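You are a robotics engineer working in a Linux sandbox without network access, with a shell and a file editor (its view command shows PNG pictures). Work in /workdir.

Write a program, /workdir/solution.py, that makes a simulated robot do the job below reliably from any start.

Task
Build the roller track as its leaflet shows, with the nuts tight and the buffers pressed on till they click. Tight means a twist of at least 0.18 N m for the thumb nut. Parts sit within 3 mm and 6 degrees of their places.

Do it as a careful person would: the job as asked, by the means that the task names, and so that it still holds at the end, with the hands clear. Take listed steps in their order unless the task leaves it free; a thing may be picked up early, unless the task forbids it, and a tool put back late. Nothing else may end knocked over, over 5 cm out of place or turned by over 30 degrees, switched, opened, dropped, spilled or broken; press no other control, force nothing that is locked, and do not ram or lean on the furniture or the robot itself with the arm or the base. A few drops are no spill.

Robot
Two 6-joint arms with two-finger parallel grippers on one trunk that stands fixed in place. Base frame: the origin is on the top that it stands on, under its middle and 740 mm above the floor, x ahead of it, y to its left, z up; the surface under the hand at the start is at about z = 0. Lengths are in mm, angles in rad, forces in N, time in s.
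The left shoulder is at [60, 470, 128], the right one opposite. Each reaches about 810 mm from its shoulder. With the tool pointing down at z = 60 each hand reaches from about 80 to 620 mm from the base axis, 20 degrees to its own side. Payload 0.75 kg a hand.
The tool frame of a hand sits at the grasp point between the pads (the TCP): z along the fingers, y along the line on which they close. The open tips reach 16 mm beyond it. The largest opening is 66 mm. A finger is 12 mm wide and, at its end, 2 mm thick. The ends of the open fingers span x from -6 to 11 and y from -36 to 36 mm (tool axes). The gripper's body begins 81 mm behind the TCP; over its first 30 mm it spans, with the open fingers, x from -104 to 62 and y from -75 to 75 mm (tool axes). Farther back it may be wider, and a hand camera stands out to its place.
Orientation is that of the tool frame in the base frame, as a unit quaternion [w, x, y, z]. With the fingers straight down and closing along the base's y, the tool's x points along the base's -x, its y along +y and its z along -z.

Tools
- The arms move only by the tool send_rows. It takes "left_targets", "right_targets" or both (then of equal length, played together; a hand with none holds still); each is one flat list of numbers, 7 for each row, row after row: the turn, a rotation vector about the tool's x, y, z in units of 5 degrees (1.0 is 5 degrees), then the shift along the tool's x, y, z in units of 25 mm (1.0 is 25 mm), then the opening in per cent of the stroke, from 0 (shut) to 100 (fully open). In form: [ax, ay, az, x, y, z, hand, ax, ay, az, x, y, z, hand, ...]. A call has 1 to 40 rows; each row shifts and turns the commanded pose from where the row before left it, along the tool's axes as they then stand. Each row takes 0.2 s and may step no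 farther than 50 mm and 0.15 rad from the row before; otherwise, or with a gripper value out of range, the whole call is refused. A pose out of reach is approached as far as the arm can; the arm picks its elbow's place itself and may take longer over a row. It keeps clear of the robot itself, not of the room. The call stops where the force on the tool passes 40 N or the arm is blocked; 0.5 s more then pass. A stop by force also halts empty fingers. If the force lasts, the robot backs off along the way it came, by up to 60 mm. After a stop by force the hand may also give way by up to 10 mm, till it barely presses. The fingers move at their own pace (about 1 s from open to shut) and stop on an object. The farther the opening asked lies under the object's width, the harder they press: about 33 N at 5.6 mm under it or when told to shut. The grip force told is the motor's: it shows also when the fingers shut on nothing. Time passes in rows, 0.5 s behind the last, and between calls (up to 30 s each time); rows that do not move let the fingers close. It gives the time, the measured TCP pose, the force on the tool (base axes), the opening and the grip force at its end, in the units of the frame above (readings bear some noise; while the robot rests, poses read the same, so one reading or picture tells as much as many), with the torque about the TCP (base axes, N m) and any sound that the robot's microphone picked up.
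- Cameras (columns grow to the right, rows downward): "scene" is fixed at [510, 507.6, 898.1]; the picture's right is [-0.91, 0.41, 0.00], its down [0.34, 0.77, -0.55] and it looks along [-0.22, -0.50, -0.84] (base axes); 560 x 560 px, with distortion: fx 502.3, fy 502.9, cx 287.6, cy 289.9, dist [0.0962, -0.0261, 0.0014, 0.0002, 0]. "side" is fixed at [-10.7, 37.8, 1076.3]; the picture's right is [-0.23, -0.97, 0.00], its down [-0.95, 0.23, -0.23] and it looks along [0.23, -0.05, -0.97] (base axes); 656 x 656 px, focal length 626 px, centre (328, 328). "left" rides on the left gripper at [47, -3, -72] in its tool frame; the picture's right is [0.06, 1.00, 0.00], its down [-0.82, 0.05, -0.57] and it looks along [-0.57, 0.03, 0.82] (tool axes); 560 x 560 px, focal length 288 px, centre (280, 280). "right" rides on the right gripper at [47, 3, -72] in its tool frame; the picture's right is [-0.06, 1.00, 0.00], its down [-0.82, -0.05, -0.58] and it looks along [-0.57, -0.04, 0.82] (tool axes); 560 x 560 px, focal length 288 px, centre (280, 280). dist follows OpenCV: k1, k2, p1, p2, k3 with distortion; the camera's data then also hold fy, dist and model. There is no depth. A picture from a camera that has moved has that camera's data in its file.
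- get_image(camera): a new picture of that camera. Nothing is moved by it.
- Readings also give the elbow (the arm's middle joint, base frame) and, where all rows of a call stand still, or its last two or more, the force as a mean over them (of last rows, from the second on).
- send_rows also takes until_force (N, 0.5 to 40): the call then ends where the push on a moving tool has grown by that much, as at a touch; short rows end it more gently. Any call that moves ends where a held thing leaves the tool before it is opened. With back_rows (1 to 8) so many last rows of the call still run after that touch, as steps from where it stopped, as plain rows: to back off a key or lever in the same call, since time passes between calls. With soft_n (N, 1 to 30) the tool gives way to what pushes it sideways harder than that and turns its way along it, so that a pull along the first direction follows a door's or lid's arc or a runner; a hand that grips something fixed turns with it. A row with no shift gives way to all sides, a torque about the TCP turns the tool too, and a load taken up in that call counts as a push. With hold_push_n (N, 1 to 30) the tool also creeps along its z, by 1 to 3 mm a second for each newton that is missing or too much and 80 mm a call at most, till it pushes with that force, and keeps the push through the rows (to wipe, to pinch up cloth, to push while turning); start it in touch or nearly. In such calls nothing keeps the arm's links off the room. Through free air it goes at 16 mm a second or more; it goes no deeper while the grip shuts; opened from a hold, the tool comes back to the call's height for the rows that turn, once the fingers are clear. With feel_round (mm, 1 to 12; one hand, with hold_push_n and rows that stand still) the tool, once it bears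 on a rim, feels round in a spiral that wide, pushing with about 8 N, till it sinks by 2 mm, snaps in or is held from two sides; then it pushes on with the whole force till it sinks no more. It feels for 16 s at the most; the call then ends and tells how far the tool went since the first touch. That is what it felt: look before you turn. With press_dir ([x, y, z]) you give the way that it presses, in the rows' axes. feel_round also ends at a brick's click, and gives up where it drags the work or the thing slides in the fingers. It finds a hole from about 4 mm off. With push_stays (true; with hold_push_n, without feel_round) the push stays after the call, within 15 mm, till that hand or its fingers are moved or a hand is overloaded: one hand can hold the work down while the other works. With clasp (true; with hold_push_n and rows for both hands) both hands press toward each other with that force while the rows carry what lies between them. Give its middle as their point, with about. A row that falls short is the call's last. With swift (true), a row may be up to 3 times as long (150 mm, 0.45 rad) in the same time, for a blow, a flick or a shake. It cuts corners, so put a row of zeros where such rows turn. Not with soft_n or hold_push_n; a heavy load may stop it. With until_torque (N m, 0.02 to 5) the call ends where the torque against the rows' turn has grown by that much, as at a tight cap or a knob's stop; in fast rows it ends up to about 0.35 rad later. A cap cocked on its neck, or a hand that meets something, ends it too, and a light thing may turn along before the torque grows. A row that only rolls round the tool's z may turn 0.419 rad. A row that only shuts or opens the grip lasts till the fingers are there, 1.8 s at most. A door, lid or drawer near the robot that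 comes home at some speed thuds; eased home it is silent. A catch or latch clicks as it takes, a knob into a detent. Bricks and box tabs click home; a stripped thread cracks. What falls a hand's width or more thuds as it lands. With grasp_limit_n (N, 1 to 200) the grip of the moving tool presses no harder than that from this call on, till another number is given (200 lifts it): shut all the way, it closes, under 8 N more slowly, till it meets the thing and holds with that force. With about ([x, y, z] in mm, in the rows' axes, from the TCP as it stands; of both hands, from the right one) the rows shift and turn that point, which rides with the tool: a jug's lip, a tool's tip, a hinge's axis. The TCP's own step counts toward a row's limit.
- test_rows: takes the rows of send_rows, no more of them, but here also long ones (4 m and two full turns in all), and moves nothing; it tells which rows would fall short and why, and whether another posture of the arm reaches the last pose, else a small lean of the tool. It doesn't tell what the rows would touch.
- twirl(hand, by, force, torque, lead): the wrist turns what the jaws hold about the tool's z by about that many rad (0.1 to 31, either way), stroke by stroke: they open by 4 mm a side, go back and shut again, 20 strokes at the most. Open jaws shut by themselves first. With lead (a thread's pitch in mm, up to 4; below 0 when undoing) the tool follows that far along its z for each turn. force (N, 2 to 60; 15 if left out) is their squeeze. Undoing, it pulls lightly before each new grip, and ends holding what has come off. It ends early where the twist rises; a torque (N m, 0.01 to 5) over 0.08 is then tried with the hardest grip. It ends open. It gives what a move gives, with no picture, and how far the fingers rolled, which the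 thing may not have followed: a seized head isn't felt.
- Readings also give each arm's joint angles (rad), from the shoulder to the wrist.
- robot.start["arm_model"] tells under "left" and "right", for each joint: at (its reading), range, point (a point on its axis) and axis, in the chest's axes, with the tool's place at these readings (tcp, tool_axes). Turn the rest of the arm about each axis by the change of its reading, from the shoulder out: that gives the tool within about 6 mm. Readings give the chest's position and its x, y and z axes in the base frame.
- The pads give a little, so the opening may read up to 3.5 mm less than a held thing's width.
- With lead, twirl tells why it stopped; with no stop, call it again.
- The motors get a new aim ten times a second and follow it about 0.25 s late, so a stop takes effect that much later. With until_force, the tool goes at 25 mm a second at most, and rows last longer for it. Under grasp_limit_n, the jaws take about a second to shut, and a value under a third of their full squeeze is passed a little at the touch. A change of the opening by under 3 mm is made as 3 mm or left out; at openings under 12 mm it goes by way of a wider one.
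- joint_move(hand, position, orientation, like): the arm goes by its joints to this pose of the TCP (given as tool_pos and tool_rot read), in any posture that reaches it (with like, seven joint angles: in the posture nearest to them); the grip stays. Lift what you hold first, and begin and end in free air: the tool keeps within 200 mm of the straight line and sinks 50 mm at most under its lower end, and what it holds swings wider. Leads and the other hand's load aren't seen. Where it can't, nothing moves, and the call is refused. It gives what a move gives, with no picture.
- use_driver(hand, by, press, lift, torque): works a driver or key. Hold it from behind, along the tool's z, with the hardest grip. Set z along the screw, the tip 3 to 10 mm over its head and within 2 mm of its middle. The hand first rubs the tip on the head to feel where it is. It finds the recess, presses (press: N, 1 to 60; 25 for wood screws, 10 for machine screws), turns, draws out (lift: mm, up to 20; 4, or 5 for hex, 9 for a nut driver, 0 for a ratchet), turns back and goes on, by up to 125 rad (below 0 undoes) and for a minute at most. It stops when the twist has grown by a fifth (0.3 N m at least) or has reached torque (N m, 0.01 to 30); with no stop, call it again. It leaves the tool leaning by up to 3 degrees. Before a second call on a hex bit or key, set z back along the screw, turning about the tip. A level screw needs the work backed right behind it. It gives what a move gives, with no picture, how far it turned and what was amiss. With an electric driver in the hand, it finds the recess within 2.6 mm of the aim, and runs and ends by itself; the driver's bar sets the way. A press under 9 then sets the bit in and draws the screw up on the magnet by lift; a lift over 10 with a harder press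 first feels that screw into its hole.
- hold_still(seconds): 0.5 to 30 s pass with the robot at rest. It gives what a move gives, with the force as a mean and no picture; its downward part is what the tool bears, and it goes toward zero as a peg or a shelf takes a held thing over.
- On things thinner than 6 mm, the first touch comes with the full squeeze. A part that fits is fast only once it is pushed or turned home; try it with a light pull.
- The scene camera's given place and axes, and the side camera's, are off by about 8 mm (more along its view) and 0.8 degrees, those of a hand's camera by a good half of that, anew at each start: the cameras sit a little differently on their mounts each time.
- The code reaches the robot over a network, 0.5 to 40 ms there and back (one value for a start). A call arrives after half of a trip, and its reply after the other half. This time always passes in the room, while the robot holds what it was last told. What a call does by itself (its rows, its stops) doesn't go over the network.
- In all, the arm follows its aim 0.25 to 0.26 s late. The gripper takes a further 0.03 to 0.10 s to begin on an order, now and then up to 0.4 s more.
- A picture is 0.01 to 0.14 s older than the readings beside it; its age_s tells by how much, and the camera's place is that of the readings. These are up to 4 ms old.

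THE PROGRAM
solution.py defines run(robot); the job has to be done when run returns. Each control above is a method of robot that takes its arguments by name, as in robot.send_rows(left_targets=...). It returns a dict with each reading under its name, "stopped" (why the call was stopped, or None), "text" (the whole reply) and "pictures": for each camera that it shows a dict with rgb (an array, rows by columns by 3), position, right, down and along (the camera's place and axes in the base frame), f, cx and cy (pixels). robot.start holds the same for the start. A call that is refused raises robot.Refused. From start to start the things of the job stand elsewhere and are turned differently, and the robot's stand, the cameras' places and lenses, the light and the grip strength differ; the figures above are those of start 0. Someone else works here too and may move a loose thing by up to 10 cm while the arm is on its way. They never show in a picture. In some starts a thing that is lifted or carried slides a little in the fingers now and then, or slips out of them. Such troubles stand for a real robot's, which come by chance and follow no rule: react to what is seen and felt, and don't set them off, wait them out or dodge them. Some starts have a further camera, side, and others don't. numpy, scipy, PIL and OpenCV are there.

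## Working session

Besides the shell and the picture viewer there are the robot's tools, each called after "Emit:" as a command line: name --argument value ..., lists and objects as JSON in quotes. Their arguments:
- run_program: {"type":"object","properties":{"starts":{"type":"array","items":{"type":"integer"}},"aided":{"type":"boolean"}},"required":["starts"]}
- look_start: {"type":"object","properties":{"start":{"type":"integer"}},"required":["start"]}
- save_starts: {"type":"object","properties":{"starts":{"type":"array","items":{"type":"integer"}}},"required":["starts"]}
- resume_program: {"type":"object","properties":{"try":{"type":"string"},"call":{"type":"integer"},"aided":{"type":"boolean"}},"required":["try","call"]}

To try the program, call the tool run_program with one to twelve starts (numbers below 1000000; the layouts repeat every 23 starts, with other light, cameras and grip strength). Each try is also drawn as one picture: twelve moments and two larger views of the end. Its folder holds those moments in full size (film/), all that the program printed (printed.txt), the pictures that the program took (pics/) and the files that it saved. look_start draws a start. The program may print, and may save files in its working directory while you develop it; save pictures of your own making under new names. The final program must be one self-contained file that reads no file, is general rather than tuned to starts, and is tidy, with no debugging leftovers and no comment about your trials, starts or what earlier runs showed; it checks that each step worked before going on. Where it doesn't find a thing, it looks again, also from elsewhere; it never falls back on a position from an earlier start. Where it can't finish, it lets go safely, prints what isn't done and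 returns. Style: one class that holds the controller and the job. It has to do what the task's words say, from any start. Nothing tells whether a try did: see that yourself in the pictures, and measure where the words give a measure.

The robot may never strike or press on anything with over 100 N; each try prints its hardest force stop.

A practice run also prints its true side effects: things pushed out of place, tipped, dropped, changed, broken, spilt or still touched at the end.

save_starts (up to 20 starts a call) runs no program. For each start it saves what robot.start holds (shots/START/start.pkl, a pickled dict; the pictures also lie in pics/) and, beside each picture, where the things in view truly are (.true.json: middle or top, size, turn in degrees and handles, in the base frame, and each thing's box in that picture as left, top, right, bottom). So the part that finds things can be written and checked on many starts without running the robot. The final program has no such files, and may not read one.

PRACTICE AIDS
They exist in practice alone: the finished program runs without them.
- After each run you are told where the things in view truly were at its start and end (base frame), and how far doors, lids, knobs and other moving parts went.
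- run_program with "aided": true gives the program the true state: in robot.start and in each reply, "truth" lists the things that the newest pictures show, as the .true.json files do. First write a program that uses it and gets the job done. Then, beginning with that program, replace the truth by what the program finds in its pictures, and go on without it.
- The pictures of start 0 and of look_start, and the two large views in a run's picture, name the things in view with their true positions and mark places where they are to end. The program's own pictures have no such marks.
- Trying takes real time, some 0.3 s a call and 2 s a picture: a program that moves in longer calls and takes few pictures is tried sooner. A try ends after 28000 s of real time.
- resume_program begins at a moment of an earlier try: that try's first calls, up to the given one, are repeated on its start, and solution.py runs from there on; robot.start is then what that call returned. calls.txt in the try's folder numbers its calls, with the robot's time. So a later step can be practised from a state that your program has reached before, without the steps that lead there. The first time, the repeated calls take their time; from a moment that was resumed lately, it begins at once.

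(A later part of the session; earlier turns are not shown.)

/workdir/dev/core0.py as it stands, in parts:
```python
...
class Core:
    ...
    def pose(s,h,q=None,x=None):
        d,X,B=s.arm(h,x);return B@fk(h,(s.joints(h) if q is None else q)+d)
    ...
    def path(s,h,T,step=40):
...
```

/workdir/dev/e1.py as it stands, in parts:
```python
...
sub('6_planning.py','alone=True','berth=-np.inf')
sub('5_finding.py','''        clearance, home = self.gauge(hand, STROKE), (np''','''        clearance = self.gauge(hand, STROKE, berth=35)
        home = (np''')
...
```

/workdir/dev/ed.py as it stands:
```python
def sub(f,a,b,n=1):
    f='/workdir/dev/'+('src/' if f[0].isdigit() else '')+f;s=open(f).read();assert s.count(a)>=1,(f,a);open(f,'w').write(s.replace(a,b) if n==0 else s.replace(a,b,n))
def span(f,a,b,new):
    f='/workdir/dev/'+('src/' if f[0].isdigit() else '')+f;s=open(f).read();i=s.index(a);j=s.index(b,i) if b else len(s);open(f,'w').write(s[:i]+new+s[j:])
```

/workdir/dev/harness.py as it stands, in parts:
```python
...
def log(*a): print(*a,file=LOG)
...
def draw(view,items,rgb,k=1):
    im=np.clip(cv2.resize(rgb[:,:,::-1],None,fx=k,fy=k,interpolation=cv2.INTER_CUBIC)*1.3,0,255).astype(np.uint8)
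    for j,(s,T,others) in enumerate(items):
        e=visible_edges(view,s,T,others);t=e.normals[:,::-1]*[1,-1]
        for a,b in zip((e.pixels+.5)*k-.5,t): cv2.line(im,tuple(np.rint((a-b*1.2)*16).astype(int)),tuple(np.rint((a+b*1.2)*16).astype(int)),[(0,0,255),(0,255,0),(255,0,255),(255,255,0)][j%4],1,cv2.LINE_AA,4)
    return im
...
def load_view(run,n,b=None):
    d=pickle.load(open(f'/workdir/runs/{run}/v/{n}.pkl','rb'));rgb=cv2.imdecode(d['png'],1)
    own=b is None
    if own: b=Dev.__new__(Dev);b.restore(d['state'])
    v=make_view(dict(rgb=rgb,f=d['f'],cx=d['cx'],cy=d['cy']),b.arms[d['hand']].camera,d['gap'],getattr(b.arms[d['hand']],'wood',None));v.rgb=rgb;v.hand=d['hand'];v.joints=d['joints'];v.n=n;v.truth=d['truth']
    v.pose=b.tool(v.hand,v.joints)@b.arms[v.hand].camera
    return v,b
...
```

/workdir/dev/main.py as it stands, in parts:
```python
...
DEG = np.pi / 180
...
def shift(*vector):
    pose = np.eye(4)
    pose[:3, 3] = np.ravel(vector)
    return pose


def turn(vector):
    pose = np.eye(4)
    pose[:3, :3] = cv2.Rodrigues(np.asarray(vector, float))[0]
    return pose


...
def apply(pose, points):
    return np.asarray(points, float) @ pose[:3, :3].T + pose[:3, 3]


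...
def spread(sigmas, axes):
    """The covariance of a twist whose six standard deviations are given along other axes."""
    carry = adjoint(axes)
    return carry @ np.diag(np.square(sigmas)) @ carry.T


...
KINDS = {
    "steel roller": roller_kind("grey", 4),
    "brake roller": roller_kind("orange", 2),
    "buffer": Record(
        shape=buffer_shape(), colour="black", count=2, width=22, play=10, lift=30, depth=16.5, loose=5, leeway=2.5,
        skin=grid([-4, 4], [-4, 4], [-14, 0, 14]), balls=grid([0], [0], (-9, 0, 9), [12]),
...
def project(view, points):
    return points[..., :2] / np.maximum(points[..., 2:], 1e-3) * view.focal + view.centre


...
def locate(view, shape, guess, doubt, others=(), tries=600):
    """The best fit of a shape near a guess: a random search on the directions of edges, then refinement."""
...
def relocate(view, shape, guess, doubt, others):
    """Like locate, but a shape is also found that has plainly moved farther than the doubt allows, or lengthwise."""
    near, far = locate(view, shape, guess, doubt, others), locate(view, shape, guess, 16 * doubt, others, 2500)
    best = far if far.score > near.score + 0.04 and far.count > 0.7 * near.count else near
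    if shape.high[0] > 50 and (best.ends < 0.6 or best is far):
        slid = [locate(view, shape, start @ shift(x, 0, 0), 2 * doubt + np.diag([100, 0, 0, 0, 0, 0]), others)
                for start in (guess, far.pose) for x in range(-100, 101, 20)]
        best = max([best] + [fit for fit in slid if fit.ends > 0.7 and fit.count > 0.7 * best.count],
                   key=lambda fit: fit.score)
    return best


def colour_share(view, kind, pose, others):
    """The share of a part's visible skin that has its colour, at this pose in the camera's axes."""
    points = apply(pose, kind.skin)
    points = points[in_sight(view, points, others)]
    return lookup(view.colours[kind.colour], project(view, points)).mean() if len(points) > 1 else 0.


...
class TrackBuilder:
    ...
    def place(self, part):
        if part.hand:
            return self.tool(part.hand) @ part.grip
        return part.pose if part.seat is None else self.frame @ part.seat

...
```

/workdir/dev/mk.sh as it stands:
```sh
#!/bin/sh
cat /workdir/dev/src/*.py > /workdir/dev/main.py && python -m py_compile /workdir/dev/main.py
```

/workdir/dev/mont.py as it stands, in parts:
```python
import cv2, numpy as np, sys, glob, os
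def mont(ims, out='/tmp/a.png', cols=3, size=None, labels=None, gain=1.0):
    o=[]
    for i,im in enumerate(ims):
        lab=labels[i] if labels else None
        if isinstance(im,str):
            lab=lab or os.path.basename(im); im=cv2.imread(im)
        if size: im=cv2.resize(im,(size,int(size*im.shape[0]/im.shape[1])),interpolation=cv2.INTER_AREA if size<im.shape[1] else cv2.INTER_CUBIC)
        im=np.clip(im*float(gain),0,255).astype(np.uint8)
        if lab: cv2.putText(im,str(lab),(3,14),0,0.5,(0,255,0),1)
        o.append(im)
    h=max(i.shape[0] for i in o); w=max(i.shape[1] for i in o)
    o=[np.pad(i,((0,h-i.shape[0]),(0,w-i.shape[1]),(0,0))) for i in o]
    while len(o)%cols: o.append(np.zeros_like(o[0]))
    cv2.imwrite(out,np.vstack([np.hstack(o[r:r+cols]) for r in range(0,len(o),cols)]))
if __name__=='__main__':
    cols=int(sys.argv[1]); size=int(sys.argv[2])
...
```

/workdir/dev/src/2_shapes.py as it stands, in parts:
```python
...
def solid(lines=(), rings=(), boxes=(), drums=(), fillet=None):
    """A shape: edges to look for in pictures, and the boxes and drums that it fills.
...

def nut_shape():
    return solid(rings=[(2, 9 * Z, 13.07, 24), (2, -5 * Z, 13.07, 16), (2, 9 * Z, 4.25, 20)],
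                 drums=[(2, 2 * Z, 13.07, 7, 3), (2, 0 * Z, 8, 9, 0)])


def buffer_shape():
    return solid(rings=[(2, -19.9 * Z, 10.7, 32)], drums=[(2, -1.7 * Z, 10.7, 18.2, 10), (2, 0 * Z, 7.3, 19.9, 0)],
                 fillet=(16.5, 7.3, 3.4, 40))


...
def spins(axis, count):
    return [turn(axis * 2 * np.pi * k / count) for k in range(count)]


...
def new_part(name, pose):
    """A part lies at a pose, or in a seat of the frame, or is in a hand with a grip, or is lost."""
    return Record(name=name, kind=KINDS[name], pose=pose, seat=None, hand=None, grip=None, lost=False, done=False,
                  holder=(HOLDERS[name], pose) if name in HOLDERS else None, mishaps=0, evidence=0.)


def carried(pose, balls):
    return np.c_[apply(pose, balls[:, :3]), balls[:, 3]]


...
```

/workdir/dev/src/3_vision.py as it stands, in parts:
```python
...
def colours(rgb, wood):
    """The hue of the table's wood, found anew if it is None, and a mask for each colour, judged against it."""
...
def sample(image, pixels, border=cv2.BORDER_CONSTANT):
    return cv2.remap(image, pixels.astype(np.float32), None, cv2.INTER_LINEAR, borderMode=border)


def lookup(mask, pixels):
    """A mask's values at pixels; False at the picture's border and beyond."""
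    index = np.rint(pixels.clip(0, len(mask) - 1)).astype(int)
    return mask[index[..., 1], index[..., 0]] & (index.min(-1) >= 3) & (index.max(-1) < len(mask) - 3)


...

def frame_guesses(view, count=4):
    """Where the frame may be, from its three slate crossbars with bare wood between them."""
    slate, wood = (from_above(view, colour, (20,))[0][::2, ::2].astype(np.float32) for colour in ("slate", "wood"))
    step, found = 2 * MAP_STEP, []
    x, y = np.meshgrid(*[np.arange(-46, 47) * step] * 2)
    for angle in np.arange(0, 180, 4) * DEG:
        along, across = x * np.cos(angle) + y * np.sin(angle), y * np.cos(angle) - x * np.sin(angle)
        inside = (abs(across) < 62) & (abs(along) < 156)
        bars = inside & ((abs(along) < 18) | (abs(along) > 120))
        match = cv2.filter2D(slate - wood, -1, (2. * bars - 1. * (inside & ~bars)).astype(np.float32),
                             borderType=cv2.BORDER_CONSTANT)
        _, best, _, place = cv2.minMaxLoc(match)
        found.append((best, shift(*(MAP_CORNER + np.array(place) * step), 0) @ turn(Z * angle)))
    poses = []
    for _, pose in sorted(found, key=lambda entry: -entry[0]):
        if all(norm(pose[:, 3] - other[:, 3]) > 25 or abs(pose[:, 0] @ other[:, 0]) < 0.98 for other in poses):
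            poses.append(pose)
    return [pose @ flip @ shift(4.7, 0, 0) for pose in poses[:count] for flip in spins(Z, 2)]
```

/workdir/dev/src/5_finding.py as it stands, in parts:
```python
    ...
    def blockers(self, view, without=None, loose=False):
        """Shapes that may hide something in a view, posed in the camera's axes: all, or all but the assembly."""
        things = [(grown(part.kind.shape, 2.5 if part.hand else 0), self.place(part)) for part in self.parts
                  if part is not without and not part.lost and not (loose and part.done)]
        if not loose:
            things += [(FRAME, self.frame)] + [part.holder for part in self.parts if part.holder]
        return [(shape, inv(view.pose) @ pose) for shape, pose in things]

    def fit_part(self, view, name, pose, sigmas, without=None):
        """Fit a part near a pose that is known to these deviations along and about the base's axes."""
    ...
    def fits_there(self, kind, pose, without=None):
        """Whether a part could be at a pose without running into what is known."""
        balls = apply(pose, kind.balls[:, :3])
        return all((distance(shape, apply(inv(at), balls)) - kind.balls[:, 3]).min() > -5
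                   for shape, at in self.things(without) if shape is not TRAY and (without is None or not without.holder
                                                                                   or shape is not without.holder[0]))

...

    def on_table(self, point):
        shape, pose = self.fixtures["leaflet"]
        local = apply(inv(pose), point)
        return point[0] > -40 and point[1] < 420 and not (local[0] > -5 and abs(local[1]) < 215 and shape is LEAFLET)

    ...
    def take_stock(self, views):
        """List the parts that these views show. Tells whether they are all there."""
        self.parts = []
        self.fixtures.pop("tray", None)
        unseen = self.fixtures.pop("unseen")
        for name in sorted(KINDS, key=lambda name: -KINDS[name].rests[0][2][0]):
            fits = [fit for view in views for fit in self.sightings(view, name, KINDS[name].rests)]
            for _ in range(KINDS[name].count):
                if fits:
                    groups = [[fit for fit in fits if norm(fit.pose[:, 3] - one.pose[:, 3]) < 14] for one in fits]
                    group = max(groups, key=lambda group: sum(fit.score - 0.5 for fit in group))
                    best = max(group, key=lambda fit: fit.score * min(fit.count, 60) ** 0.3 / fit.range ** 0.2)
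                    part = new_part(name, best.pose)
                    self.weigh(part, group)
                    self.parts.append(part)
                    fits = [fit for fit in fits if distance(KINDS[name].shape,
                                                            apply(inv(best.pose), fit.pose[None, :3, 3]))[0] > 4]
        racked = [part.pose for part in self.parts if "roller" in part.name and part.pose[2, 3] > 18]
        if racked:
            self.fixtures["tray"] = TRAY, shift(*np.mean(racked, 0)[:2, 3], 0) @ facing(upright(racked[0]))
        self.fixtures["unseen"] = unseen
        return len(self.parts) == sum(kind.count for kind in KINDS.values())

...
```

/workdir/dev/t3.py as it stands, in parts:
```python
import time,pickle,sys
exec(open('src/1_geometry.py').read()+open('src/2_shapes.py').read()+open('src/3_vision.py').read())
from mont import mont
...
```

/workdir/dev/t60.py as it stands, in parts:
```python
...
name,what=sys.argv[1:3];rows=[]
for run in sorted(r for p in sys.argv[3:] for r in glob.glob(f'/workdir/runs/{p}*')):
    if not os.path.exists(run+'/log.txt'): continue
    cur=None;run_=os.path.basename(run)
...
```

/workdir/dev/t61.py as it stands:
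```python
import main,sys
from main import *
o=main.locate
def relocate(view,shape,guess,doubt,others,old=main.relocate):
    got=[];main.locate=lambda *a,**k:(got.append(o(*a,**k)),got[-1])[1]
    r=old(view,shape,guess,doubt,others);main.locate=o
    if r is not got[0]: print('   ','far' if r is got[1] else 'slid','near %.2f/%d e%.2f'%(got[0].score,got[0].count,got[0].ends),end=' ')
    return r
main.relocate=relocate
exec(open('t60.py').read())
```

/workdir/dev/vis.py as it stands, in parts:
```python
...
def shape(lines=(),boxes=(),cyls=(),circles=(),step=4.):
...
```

```bash
cd /workdir/dev; export OMP_NUM_THREADS=1; sed -i 's/^o=main.locate/OL=main.locate/; s/got.append(o(/got.append(OL(/; s/main.locate=o$/main.locate=OL/' t61.py; (for n in "steel roller" flag; do echo $n; E=3 python t61.py "$n" part 026 027 028 2>&1 | tail -25; done > /tmp/part.txt ) & (for n in "brake roller" rail buffer "stop plate"; do echo $n; E=3 python t61.py "$n" part 026 027 028_start1[13] 028_start12[19] 2>&1 | tail -25; done > /tmp/part2.txt ); wait; cat /tmp/part.txt /tmp/part2.txt | grep -v "^jump" | sed 's/rms before.*score/score/' | tr -s ' ' | tr -d '.[]' | cut -c1-130
```

```text
steel roller
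26 80 197 1  2 4 -0  3 -0 0  0 -01 -02 088/68 ends 086
 slid near 055/74 e026 26 81 89 1  9 -1 0 -3 -1 1 -0 -0 01 080/58 ends 090
26 84 182 1 -3 -1 0  1 -2 0  0 -01 01 080/75 ends 080
26 84 210 1 -5 -2 1 -0 -1 0 0 01 0  082/75 ends 074
 far near 069/63 e054 28 121 91 1 12 -3 0  5 -3 8  0 01 -02 085/59 ends 085
 slid near 072/78 e070 28 121 128 1  5 -3 9  1 -3 1 -0 02 01 082/78 ends 085
 slid near 072/78 e070 28 121 128 1  5 -3 9  1 -3 1 -0 02 01 082/78 ends 085
 slid near 072/78 e070 28 121 128 1  5 -3 9  1 -3 1 -0 02 01 082/78 ends 085
28 122 179 1 -6 2 0 -1 2 -0 -0 01 -02 086/70 ends 080
28 128 136 1  7 1 -24  7 -9 -24  0 0 -03 072/78 ends 071
28 128 136 1  7 1 -24  7 -9 -24  0 0 -03 072/78 ends 071
28 128 136 1  7 1 -24  7 -9 -24  0 0 -03 072/78 ends 071
307 score 068 079 087 ends 059 07 079
flag
 far near 085/48 e084 26 72 981 1 1 6 0 2 9 1 -05 -02 12 090/48 ends 085
 far near 062/86 e063 26 72 1009 1  2 -8 1  2 -12 2 -05 -11 -28 067/86 ends 070
 far near 067/81 e071 26 74 926 1  1 -3 1  1 -1 1 -21 -04 08 074/81 ends 070
 far near 077/60 e088 26 78 940 1 0 1 1 -0 3 2 -15 -08 03 082/58 ends 090
 far near 078/42 e055 far near 065/42 e078 26 78 961 1 -0 3 1 -2 1 -1  2 -03 04 086/77 ends 067
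 far near 071/47 e085 far near 068/86 e056 26 78 1016 1 0 0 0  1 1 -0 -17 -14 -18 075/86 ends 066
 far near 062/86 e063 26 85 957 1 1 3 0 0 6 1  01 13 -21 066/86 ends 068
 far near 085/51 e075 far near 088/58 e077 far near 080/31 e072 far near 080/47 e070 28 121 1009 1 -0 -2 0  0 -5 2  26 -04 -07 086
 far near 075/54 e076 28 121 1011 1  0 -5 3  2 -8 5  26 -06 -01 092/55 ends 053
 far near 037/51 e024 28 128 969 1  -9 -11 0 -9 4 -0 -04 -03 -02 086/52 ends 078
 far near 081/50 e075 85 score 066 07 084 ends 053 063 073
brake roller
180 score 081 086 09  ends 059 068 077
rail
 slid near 081/54 e087 26 70 470 1  0 -2 0  2 -2 -5 -01 04 -01 091/60 ends 089
 far near 086/90 e090 26 72 471 1 -2 10 0 -1 9 2 27 02 01 095/90 ends 089
 slid near 087/86 e084 26 72 473 1 -0 9 2 -1 10 1 -28 -03 0  094/85 ends 087
 slid near 091/51 e082 26 72 498 1  2 -9 1  5 -9 -2  0 -04 -0  095/55 ends 088
 far near 014/59 e019 27 100 397 0 73 61 0 73 61 0  0 0 -0 027/79 ends 022
 far near 015/132 e010 27 100 403 0 73 61 0 73 61 0  0 0 -0 025/117 ends 016
 far near 015/132 e010 27 100 403 0 73 61 0 73 61 0  0 0 -0 025/117 ends 016
 far near 015/132 e010 27 100 403 0 73 61 0 73 61 0  0 0 -0 025/117 ends 016
 slid near 086/58 e083 27 100 456 1  0 -6 0  4 -5 -4 -0 03 02 090/60 ends 084
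 slid near 086/58 e087 27 104 402 1 -3 2 0 -0 2 -3 -0 06 -01 090/58 ends 087
 far near 026/63 e023 28 129 487 0  98 -24 -0  98 -24 -0 -0 -0 -0 047/78 ends 029
 slid near 029/132 e017 28 129 492 1  98 -24 -0  1 -2 -1 -12 03 01 086/136 ends 070
 slid near 029/132 e017 28 129 492 1  98 -24 -0  1 -2 -1 -12 03 01 086/136 ends 070
28 129 495 1  1 -2 -2 -2 -2 -0  0 -03 04 095/64 ends 082
 slid near 085/52 e082 28 134 448 1  2 -6 0  5 -5 -4 -01 0 01 092/56 ends 088
135 score 025 09 096 ends 016 077 087
buffer
26 84 433 1 -0 3 4 -0 3 1  01 -0 0  098/57 ends 094
 far near 023/51 e028 26 85 320 0  0 36 -77  0 36 -77 0 0 0 028/66 ends 029
 far near 025/30 e026 26 85 325 0  0 38 -77  0 38 -77 0 0 0 049/37 ends 023
 far near 022/53 e025 26 85 327 0  0 38 -77  0 38 -77 0 0 0 031/49 ends 030
 far near 022/53 e025 26 85 327 0  0 38 -77  0 38 -77 0 0 0 031/49 ends 030
 far near 022/53 e025 26 85 327 0  0 38 -77  0 38 -77 0 0 0 031/49 ends 030
 far near 022/53 e025 26 85 327 0  0 38 -77  0 38 -77 0 0 0 031/49 ends 030
 far near 022/53 e025 26 85 327 0  0 38 -77  0 38 -77 0 0 0 031/49 ends 030
26 86 357 1  0 -4 2 2 1 2  02 -02 -0  092/72 ends 088
26 86 402 1  0 7 -2 -1 2 -1 -01 0 0  097/58 ends 089
27 102 299 1 -0 -1 -1  1 -4 -1  03 -03 -0  091/71 ends 087
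27 109 355 1  0 -3 4 1 2 2  03 -03 -0  091/71 ends 086
27 109 402 1  0 -2 -2 -1 3 -2  02 0 -0  097/58 ends 088
 far near 083/42 e084 27 92 322 1  2 -1 0  1 -2 -3  01 -1 -03 088/58 ends 091
28 117 340 1  0 3 -1 -1 -0 -1 03 0 0  097/58 ends 089
28 119 287 1  0 -4 4 -1 -4 -4  -0 1799 02 086/72 ends 083
 far near 087/66 e079 far near 084/67 e085 far near 083/67 e083 28 121 374 1 0 2 1  1 -2 1  0 -19 0  089/67 ends 083
28 121 402 1  0 -2 -2 -1 -2 3  0 -180 03 091/58 ends 087
28 129 288 1 -0 1 -1 -0 -3 -1  04 0 -0  097/57 ends 087
28 129 309 1 -0 -7 -2  0 -3 -1  02 -02 -0  088/69 ends 083
28 134 357 1 0 1 1 -0 5 1  02 0 -0  097/51 ends 073
28 136 324 1  1 0 -4 -0 -0 6  -0 180 -16 093/57 ends 090
28 136 346 1  0 -8 -3 -1 -5 -2 -02 0 -0  096/50 ends 072
201 score 005 089 097 ends 016 078 091
stop plate
26 70 369 1  1 2 -6  6 2 -4 01 01 01 085/55 ends 076
 slid near 077/72 e084 26 80 415 1 -0 -4 -1  2 -2 0  0 0 -0 091/34 ends 084
 slid near 085/54 e082 slid near 081/54 e082 slid near 078/56 e071 27 109 433 1  3 -0 0 -4 -1 -6  05 0 -01 087/58 ends 075
 slid near 082/48 e059 27 109 435 1  3 -1 -6  0 -1 -1 -03 -01 01 088/58 ends 076
 slid near 076/54 e075 28 121 433 1  1 -2 1  3 -3 5 -03 04 01 081/54 ends 075
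28 136 379 1  2 4 -0 -1 5 1  0 -0 -01 089/47 ends 074
67 score 079 084 09  ends 063 069 079
```

```bash
cd /workdir/dev; export OMP_NUM_THREADS=1; python - <<'E'
from ed import *
span('3_vision.py','    best = far if far.score > near.score + 0.04','def colour_share','''    poor = near.score < 0.72 or near.ends < 0.6
    best = far if far.score > near.score + (0.04 if poor else 0.12) and far.count > 0.7 * near.count else near
    if poor and shape.high[0] > 50:
        slid = [locate(view, shape, start @ shift(x, 0, 0), 2 * doubt + np.diag([100, 0, 0, 0, 0, 0]), others)
                for start in (guess, far.pose) for x in range(-100, 101, 20)]
        best = max([best] + [fit for fit in slid if fit.ends > 0.7 and fit.count > 0.7 * best.count],
                   key=lambda fit: fit.score - 0.008 * norm((inv(guess) @ fit.pose)[1:3, 3]))
    return best


''')
E
sh mk.sh; grep -n -A3 "return best$" main.py | head -8; cat > t62.py <<'E'
from harness import *
import re
def cases(*pre):
    for run in sorted(r for p in pre for r in glob.glob(f'/workdir/runs/{p}*')):
        for l in open(run+'/log.txt'):
            m=re.match(r'  FALLEN (\d+) (.*) (\d+)$',l)
            if m: yield os.path.basename(run),int(m[1]),m[2],int(m[3])
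def truth_of(v,b,p):
    known=[b.place(q)[:3,3] for q in b.parts if q.name==p.name and not q.lost]
    T=[t for t in v.truth if p.name in t['name'] and all(norm(k-t['centre'])>14 for k in known)]
    return min(T,key=lambda t:norm(b.place(p)[:2,3]-t['centre'][:2]),default=None)
if __name__=='__main__':
    ims=[];seen=set()
    for run,n,name,i in cases('029'):
        if (run,i) in seen: continue
        seen.add((run,i));v,b=load_view(run,n);t=truth_of(v,b,b.parts[i])
        if t is None or round(t['centre'][2])==KINDS[name].rests[0][1]: continue
        if not ims: print(t)
        c=apply(inv(v.pose),t['centre']);px=project(v,c);r=int(max(KINDS[name].shape.high.max()*1.3,25)*v.focal/c[2])
        im=cv2.resize(cv2.getRectSubPix(v.rgb[:,:,::-1].copy(),(2*r,2*r),tuple(map(float,px))),(220,220),interpolation=cv2.INTER_CUBIC);im=np.clip(im*1.3,0,255).astype(np.uint8)
        cv2.putText(im,f"{run[-3:]} {n} z{t['centre'][2]:.0f}",(2,14),0,.5,(255,255,0),1);ims.append(im)
    ims+=[ims[0]*0]*(-len(ims)%7);cv2.imwrite('/tmp/a.png',np.vstack([np.hstack(ims[i:i+7]) for i in range(0,len(ims),7)]))
E
python t62.py
```

```text
655:    return best
656-
657-
658-def colour_share(view, kind, pose, others):
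--
1309:        return best
1310-
1311-    def stances(self, part, pose, choices):
{'name': 'thumb nut', 'centre': [593.0, -376.0, 13.0], 'size': [27.0, 27.0, 18.0], 'yaw': -162.0, 'tilt': 90, 'foot_top_z': [-5.0, 30.0]}
```

View /tmp/a.png

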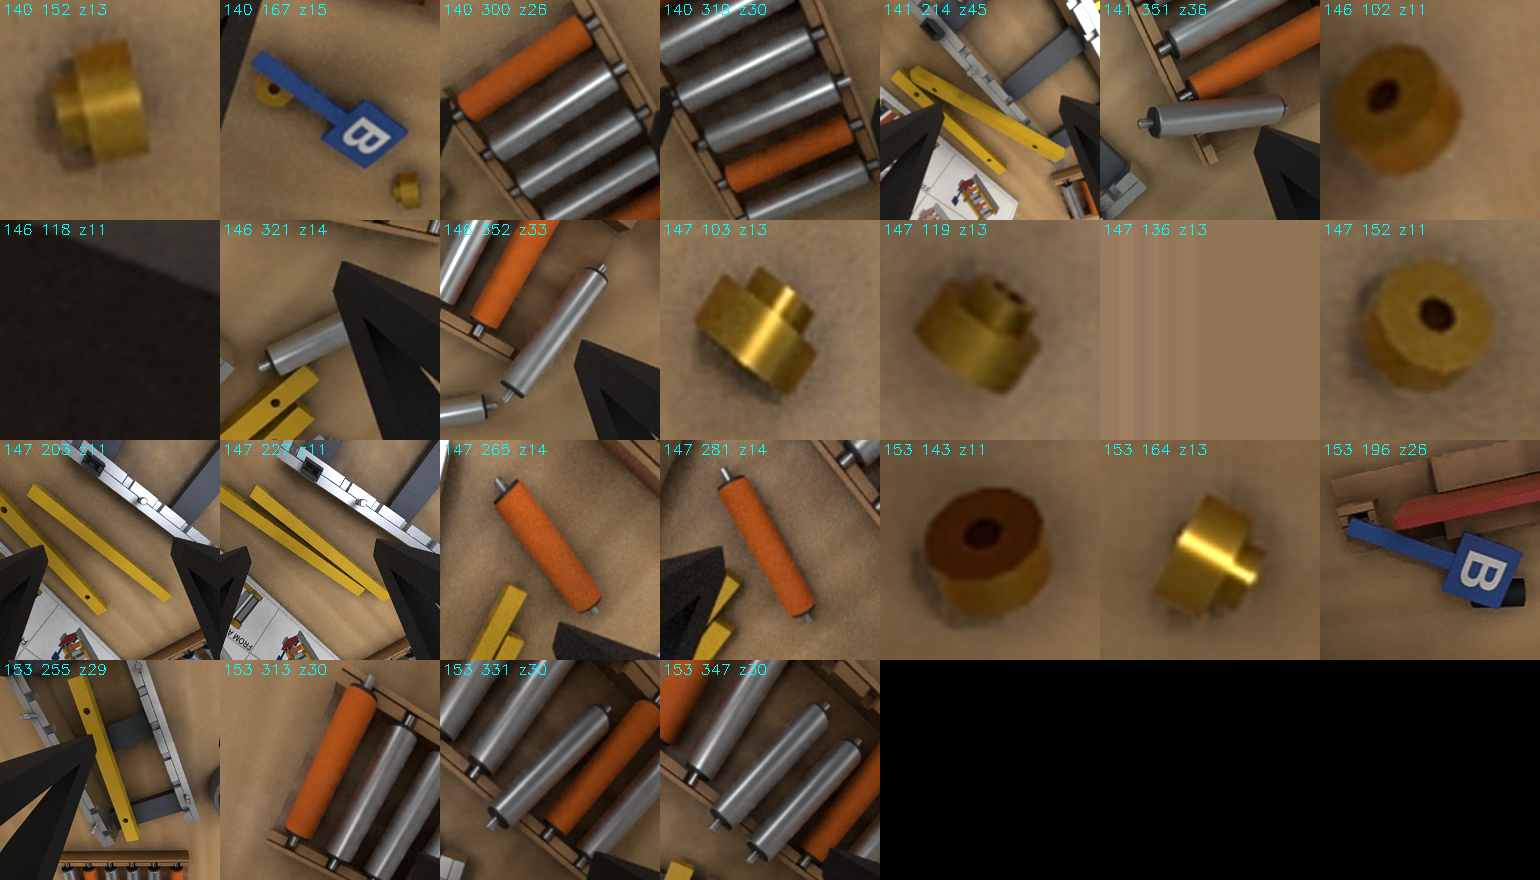

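```bash
cd /workdir/dev; export OMP_NUM_THREADS=1; python - <<'E'
from ed import *
sub('3_vision.py','''def frame_guesses(''','''def tumbled_guesses(view, kind, wanted, count=60, tries=30000):
    """Poses in which a part may lie anyhow on the table or on what stands there, so as to cover wanted pixels."""
    random, skin = np.random.default_rng(0), np.r_[kind.skin, kind.balls[:, :3]]
    cover = cv2.GaussianBlur(np.where(view.free, wanted, 0.5).astype(np.float32), (0, 0), 3)
    pixels = np.argwhere(cover > 0.7)[:, ::-1]
    if not len(pixels):
        return []
    turns = Rotation.random(tries, random).as_matrix()
    heights = turns[:, 2] @ kind.balls[:, :3].T
    middle = (kind.balls[:, 3] - heights).max(1) + 55 * random.random(tries) ** 3
    rays = np.c_[(random.choice(pixels, tries) - view.centre) / view.focal, np.ones(tries)] @ view.pose[:3, :3].T
    points = view.pose[:3, 3] + rays * ((middle - view.pose[2, 3]) / np.minimum(rays[:, 2], -0.1))[:, None]
    placed = apply(inv(view.pose), skin @ turns.transpose(0, 2, 1) + points[:, None])
    merit = sample(cover, project(view, placed)).mean(1) * (middle + heights.max(1) < 95) * (rays[:, 2] < -0.6)
    order, poses = np.argsort(-merit)[:tries // 20], []
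    while len(order) and len(poses) < count:
        poses.append(np.r_[np.c_[turns[order[0]], points[order[0]]], [[0, 0, 0, 1]]])
        order = order[norm(placed[order] - placed[order[0]], axis=2).max(1) > 8]
    return poses


def frame_guesses(''')
sub('5_finding.py','''    def on_table(self''','''    def rummage(self, view, part):
        """Good fits in a view of a part that has fallen and may lie in any way."""
        kind, wanted, back = part.kind, view.colours[part.kind.colour].astype(np.float32), inv(view.pose)
        for other in self.parts:
            if other.kind.colour == kind.colour and other is not part and not other.lost:
                for *point, radius in carried(back @ self.place(other), other.kind.balls):
                    cv2.circle(wanted, project(view, np.array(point)).clip(-999, 999).astype(int).tolist(),
                               int(1.1 * radius * view.focal / max(point[2], 50)), 0.3, -1)
        poses = [pose for pose in tumbled_guesses(view, kind, wanted) if self.on_table(pose[:3, 3])]
        swings = np.minimum(8 / norm(kind.shape.high * (1 - np.eye(3)), axis=1), 0.3)
        fits, others = [Record(pose=back @ pose) for pose in poses], self.blockers(view, part)
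        for keep in (16, 6, 4):
            fits = [locate(view, kind.shape, fit.pose, spread([4, 4, 4, *swings], np.eye(4))
                           + np.outer(*[np.r_[inv(fit.pose)[:3, 3] / 25, 0, 0, 0]] * 2), others) for fit in fits]
            fits = sorted(fits, key=lambda fit: -worth(fit) * colour_share(view, kind, fit.pose, others) ** 0.5)[:keep]
        fits = [self.fit_part(view, part.name, view.pose @ fit.pose, [1, 1, 1, 0.02, 0.02, 0.02], part) for fit in fits]
        return [fit for fit in fits if fit.good and self.fits_there(kind, fit.pose, part)]

    def on_table(self''')
sub('3_vision.py','''def colour_share(''','''def worth(fit):
    """How much a fit counts against others of the same part."""
    return fit.score * min(fit.count, 60) ** 0.3


def colour_share(''')
sub('5_finding.py','fit.score * min(fit.count, 60) ** 0.3 / fit.range ** 0.2','worth(fit) / fit.range ** 0.2')
span('2_shapes.py','def nut_shape','def buffer_shape','''def nut_shape():
    rings = [(2, z * Z, radius, count) for z, radius, count in (
        (9, 13.07, 24), (9, 4.25, 20), (-3, 13.07, 16), (-9, 7, 14), (-9, 4.25, 14))]
    return solid(rings=rings, drums=[(2, 3 * Z, 13.07, 6, 3), (2, -6 * Z, 7, 3, 2)])


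''')
E
sh mk.sh; cat > t63.py <<'E'
from t62 import *
import harness
harness.log=lambda *a:None
ims=[];want=sys.argv[1].split(',');seen=set()
for run,n,name,i in cases(*sys.argv[2:]):
    if not any(w in name for w in want): continue
    v,b=load_view(run,n);p=b.parts[i];t=truth_of(v,b,p)
    if t is None or (round(t['centre'][2])==KINDS[name].rests[0][1] and t.get('tilt',0)<3 and not os.environ.get('ALL')): continue
    c=apply(inv(v.pose),t['centre'])
    if not lookup(np.ones((560,560),bool),project(v,c)[None])[0]: continue
    t0=time.time();F=b.rummage(v,p);F.sort(key=lambda f:-worth(f));near=[f for f in F if norm(f.pose[:3,3]-t['centre'])<25]
    print(run[-3:],n,name.split()[-1],'z%d t%d'%(t['centre'][2],t.get('tilt',0)),'%.0fs'%(time.time()-t0),*['| %.2f/%d d%.0f z%.0f t%.0f'%(f.score,f.count,norm(f.pose[:2,3]-t['centre'][:2]),f.pose[2,3],np.arccos(f.pose[2,2])/DEG) for f in F[:1]+[f for f in near if f is not F[0]][:1]])
    px=project(v,c);r=int(max(KINDS[name].shape.high.max()*1.3,25)*v.focal/c[2]);k=100/r
    im=draw(v,[(p.kind.shape,inv(v.pose)@f.pose,[]) for f in (near or F)[:1]],v.rgb,k);im=cv2.getRectSubPix(im,(200,200),tuple(map(float,px*k)))
    cv2.putText(im,f"{run[-3:]} {n}",(2,14),0,.5,(255,255,0),1);ims.append(im)
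ims+=[ims[0]*0]*(-len(ims)%8);cv2.imwrite(os.environ.get('O','/tmp/a.png'),np.vstack([np.hstack(ims[i:i+8]) for i in range(0,len(ims),8)]))
E
(O=/tmp/b.png python t63.py roller,rail,flag,plate 029 > /tmp/o2 2>&1 &  python t63.py nut 029 2>&1 | tail -30; wait; tail -45 /tmp/o2)
```

```text
140 152 nut z13 t90 7s | 0.90/51 d129 z6 t14
140 154 nut z13 t90 7s | 0.92/51 d128 z11 t4
146 102 nut z11 t50 8s | 0.90/59 d7 z4 t49 | 0.90/59 d7 z4 t48
146 104 nut z11 t50 7s | 0.90/59 d5 z7 t49 | 0.89/59 d5 z7 t49
146 118 nut z11 t50 8s | 0.87/51 d246 z6 t5
146 120 nut z11 t50 7s | 0.90/51 d246 z10 t6
147 103 nut z13 t90 7s | 0.94/67 d1 z17 t90 | 0.94/68 d1 z17 t90
147 105 nut z13 t90 7s | 0.83/67 d3 z7 t99 | 0.83/66 d3 z7 t98
147 119 nut z13 t90 7s | 0.95/50 d77 z10 t3
147 121 nut z13 t90 7s | 0.95/51 d78 z12 t3
147 152 nut z11 t50 7s | 0.93/59 d185 z10 t1
147 154 nut z11 t50 9s | 0.94/43 d188 z9 t15
153 126 nut z9 t180 10s | 0.87/52 d3 z6 t3 | 0.87/52 d3 z6 t3
153 128 nut z9 t180 9s | 0.95/50 d3 z4 t4 | 0.94/51 d3 z4 t2
153 143 nut z11 t50 8s | 0.80/66 d156 z15 t179
153 145 nut z11 t50 8s | 0.82/67 d156 z13 t179
153 164 nut z13 t90 8s | 0.93/65 d120 z14 t50
153 166 nut z13 t90 8s | 0.92/66 d119 z14 t50
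153 182 nut z9 t180 7s | 0.92/51 d3 z4 t2 | 0.92/51 d3 z4 t2
153 184 nut z9 t180 9s | 0.87/52 d2 z4 t4 | 0.87/52 d2 z4 t4
146 271 roller z22 t11 7s | 0.92/76 d5 z23 t120 | 0.92/76 d5 z23 t73
146 285 roller z22 t11 7s | 0.90/82 d4 z25 t36 | 0.90/82 d4 z25 t9
146 287 roller z22 t11 6s | 0.90/78 d3 z24 t119 | 0.90/76 d3 z24 t178
146 303 roller z22 t11 11s
146 305 roller z22 t11 11s
146 321 roller z14 t153 7s
146 323 roller z14 t153 4s
146 336 roller z22 t11 9s
146 338 roller z22 t11 4s | 0.90/75 d92 z22 t30
146 352 roller z33 t131 8s
146 354 roller z33 t131 9s
147 166 flag z66 t3 7s | 0.92/66 d37 z47 t32
147 168 flag z66 t3 7s | 0.84/74 d25 z82 t36 | 0.83/63 d9 z73 t154
147 203 rail z11 t90 12s | 0.96/130 d7 z4 t104 | 0.96/130 d8 z4 t73
147 205 rail z11 t90 8s | 0.98/123 d2 z11 t87 | 0.97/123 d2 z11 t89
147 227 rail z11 t90 10s | 0.98/100 d4 z10 t80 | 0.98/100 d4 z10 t80
147 229 rail z11 t90 8s | 0.97/103 d2 z13 t90
147 265 roller z14 t23 7s | 0.90/86 d1 z12 t169 | 0.90/85 d1 z12 t149
147 267 roller z14 t23 8s | 0.86/62 d3 z9 t103 | 0.85/65 d2 z10 t41
147 281 roller z14 t23 6s | 0.86/74 d1 z13 t129 | 0.86/75 d1 z13 t96
147 283 roller z14 t23 6s | 0.88/74 d1 z14 t69 | 0.88/76 d1 z13 t132
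147 294 roller z22 t11 7s
147 296 roller z22 t11 11s
147 315 roller z22 t34 10s
147 317 roller z22 t34 11s
147 336 roller z22 t11 3s
147 338 roller z22 t11 2s
147 352 roller z22 t11 0s
147 354 roller z22 t11 7s
153 196 flag z26 t93 8s
153 198 flag z26 t93 8s | 0.92/87 d4 z23 t91 | 0.92/87 d4 z23 t91
153 255 rail z29 t0 8s | 0.97/119 d1 z29 t0 | 0.97/119 d1 z29 t0
153 257 rail z29 t0 7s | 0.98/65 d13 z71 t74 | 0.97/60 d1 z29 t179
153 297 roller z22 t52 7s | 0.86/77 d3 z23 t39 | 0.86/77 d3 z23 t67
153 299 roller z22 t52 6s | 0.86/77 d2 z23 t102 | 0.86/77 d2 z23 t123
153 313 roller z30 t24 6s | 0.90/77 d2 z30 t32 | 0.90/77 d2 z30 t82
153 315 roller z30 t24 6s | 0.93/77 d3 z29 t13 | 0.93/77 d3 z29 t12
153 331 roller z30 t13 10s
153 333 roller z30 t13 15s
153 347 roller z30 t12 10s | 0.73/83 d2 z27 t128
153 349 roller z30 t12 12s
153 363 roller z22 t11 2s
153 365 roller z22 t11 0s
153 378 roller z22 t11 5s | 0.93/69 d96 z30 t165
153 380 roller z22 t11 5s | 0.88/81 d96 z31 t106
```

```bash
cd /workdir/dev; export OMP_NUM_THREADS=1; python - <<'E'
from ed import *
sub('2_shapes.py','(-3, 13.07, 16)','(-2, 13.07, 16)')
sub('2_shapes.py','drums=[(2, 3 * Z, 13.07, 6, 3), (2, -6 * Z, 7, 3, 2)]','drums=[(2, 3.5 * Z, 13.07, 5.5, 3), (2, -5 * Z, 7, 4, 2)]')
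s=open('t62.py').read()
a=s.index('def truth_of');b=s.index("if __name__")
s=s[:a]+'''def truth_of(v,b,p):
    known=[b.place(q)[:3,3] for q in b.parts if q.name==p.name and not q.lost]
    T=[t for t in v.truth if p.name in t['name'] and all(norm(k-t['centre'])>14 for k in known)]
    t=min(T,key=lambda t:norm(b.place(p)[:2,3]-t['centre'][:2]),default=None)
    for u in T:
        if u is not t: b.parts.append(new_part(p.name,shift(u['centre'])@turn(Z*(u['yaw']+90*('roller' in p.name))*DEG)))
    return t if t and norm(b.place(p)[:2,3]-t['centre'][:2])<(45 if 'nut' in p.name else 200) else None
'''+s[b:]
open('t62.py','w').write(s)
E
sh mk.sh; cat > t64.py <<'E'
from t62 import *
import harness
harness.log=lambda *a:None
for run,n,name,i in cases(*sys.argv[1:]):
    if 'nut' not in name: continue
    v,b=load_view(run,n);p=b.parts[i];t=truth_of(v,b,p)
    if t is None: continue
    out=[]
    for tilt,z,k in ((0,9,1),(50,11.1,12),(90,13,12),(180,9,1)):
        F=[b.fit_part(v,name,shift(*t['centre'][:2],z)@s@turn(Y*tilt*DEG),[3,3,.6,.004,.004,.2]) for s in spins(Z,k)]
        f=max(F,key=worth);out.append('%.2f/%d z%.1f'%(f.score,f.count,f.pose[2,3]))
    print(run[-3:],n,'t%d'%t.get('tilt',0),*out,sep='  ')
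E
python t64.py 029 2>&1 | tail -40
```

```text
140  103  t0  0.90/49 z9.0  0.58/64 z11.1  0.58/53 z13.0  0.67/53 z9.1
140  152  t90  0.47/58 z9.0  0.61/58 z11.2  0.84/68 z13.1  0.53/67 z9.0
140  154  t90  0.60/58 z8.9  0.65/59 z11.1  0.77/59 z12.9  0.62/67 z9.0
141  126  t0  0.77/48 z9.0  0.56/60 z11.2  0.57/54 z13.0  0.55/54 z9.1
141  128  t0  0.75/44 z9.0  0.60/51 z11.2  0.61/45 z12.9  0.43/51 z9.0
141  159  t0  0.76/52 z9.0  0.61/60 z11.2  0.53/54 z13.0  0.52/55 z9.1
141  161  t0  0.77/51 z9.0  0.55/59 z11.2  0.59/55 z13.0  0.58/56 z9.1
146  102  t50  0.55/51 z9.1  0.87/60 z11.1  0.64/58 z12.9  0.53/56 z9.1
146  104  t50  0.55/51 z9.1  0.88/61 z11.1  0.63/54 z13.0  0.48/55 z9.1
146  135  t0  0.86/52 z9.0  0.59/59 z11.2  0.59/54 z13.0  0.58/56 z9.1
146  137  t0  0.84/52 z9.0  0.59/59 z11.2  0.58/54 z13.0  0.54/56 z9.1
146  151  t0  0.88/51 z9.0  0.57/61 z11.2  0.58/54 z13.0  0.61/55 z9.0
146  153  t0  0.87/52 z9.0  0.57/59 z11.2  0.59/54 z13.0  0.60/55 z9.1
147  119  t90  0.63/58 z9.0  0.63/58 z11.2  0.82/61 z13.0  0.57/66 z9.1
147  121  t90  0.53/52 z9.0  0.62/58 z11.1  0.80/55 z12.9  0.59/56 z9.1
147  152  t50  0.62/58 z8.9  0.89/59 z11.2  0.62/61 z13.0  0.48/67 z9.1
147  154  t50  0.54/58 z9.1  0.89/62 z11.2  0.70/61 z13.0  0.51/66 z9.0
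153  126  t180  0.84/52 z9.0  0.65/62 z11.1  0.64/57 z13.0  0.80/55 z9.1
153  128  t180  0.92/49 z8.9  0.67/64 z11.1  0.65/53 z13.0  0.79/52 z9.1
153  143  t50  0.52/51 z9.2  0.89/62 z11.2  0.67/55 z13.0  0.49/55 z9.1
153  145  t50  0.59/52 z9.2  0.94/61 z11.2  0.69/53 z13.0  0.55/55 z9.1
153  164  t90  0.51/53 z8.9  0.60/61 z11.1  0.81/52 z13.1  0.57/56 z9.0
153  166  t90  0.55/51 z9.1  0.60/62 z11.1  0.83/60 z13.1  0.50/55 z9.0
```

```bash
cd /workdir/dev; export OMP_NUM_THREADS=1; cat > t65.py <<'E'
from t62 import *
import harness
harness.log=lambda *a:None
A=[];B=[]
for run,n,name,i in cases('029'):
    if (run[-3:],n) not in (('153',126),('153',128),('141',126),('140',103),('140',152),('153',164)): continue
    v,b=load_view(run,n);p=b.parts[i];t=truth_of(v,b,p);tilt=t.get('tilt',0)
    f=max([b.fit_part(v,name,shift(t['centre'])@s@turn(Y*tilt*DEG),[3,3,.6,.004,.004,.2]) for s in spins(Z,12)],key=worth)
    px=project(v,apply(inv(v.pose),f.pose[:3,3]));k=5
    for L,it in ((A,[]),(B,[(p.kind.shape,inv(v.pose)@f.pose,[])])): L.append(cv2.getRectSubPix(draw(v,it,v.rgb,k),(250,250),tuple(map(float,px*k))))
cv2.imwrite('/tmp/a.png',np.vstack([np.hstack(A),np.hstack(B)]))
E
python t65.py
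```

```text
(no output)
```

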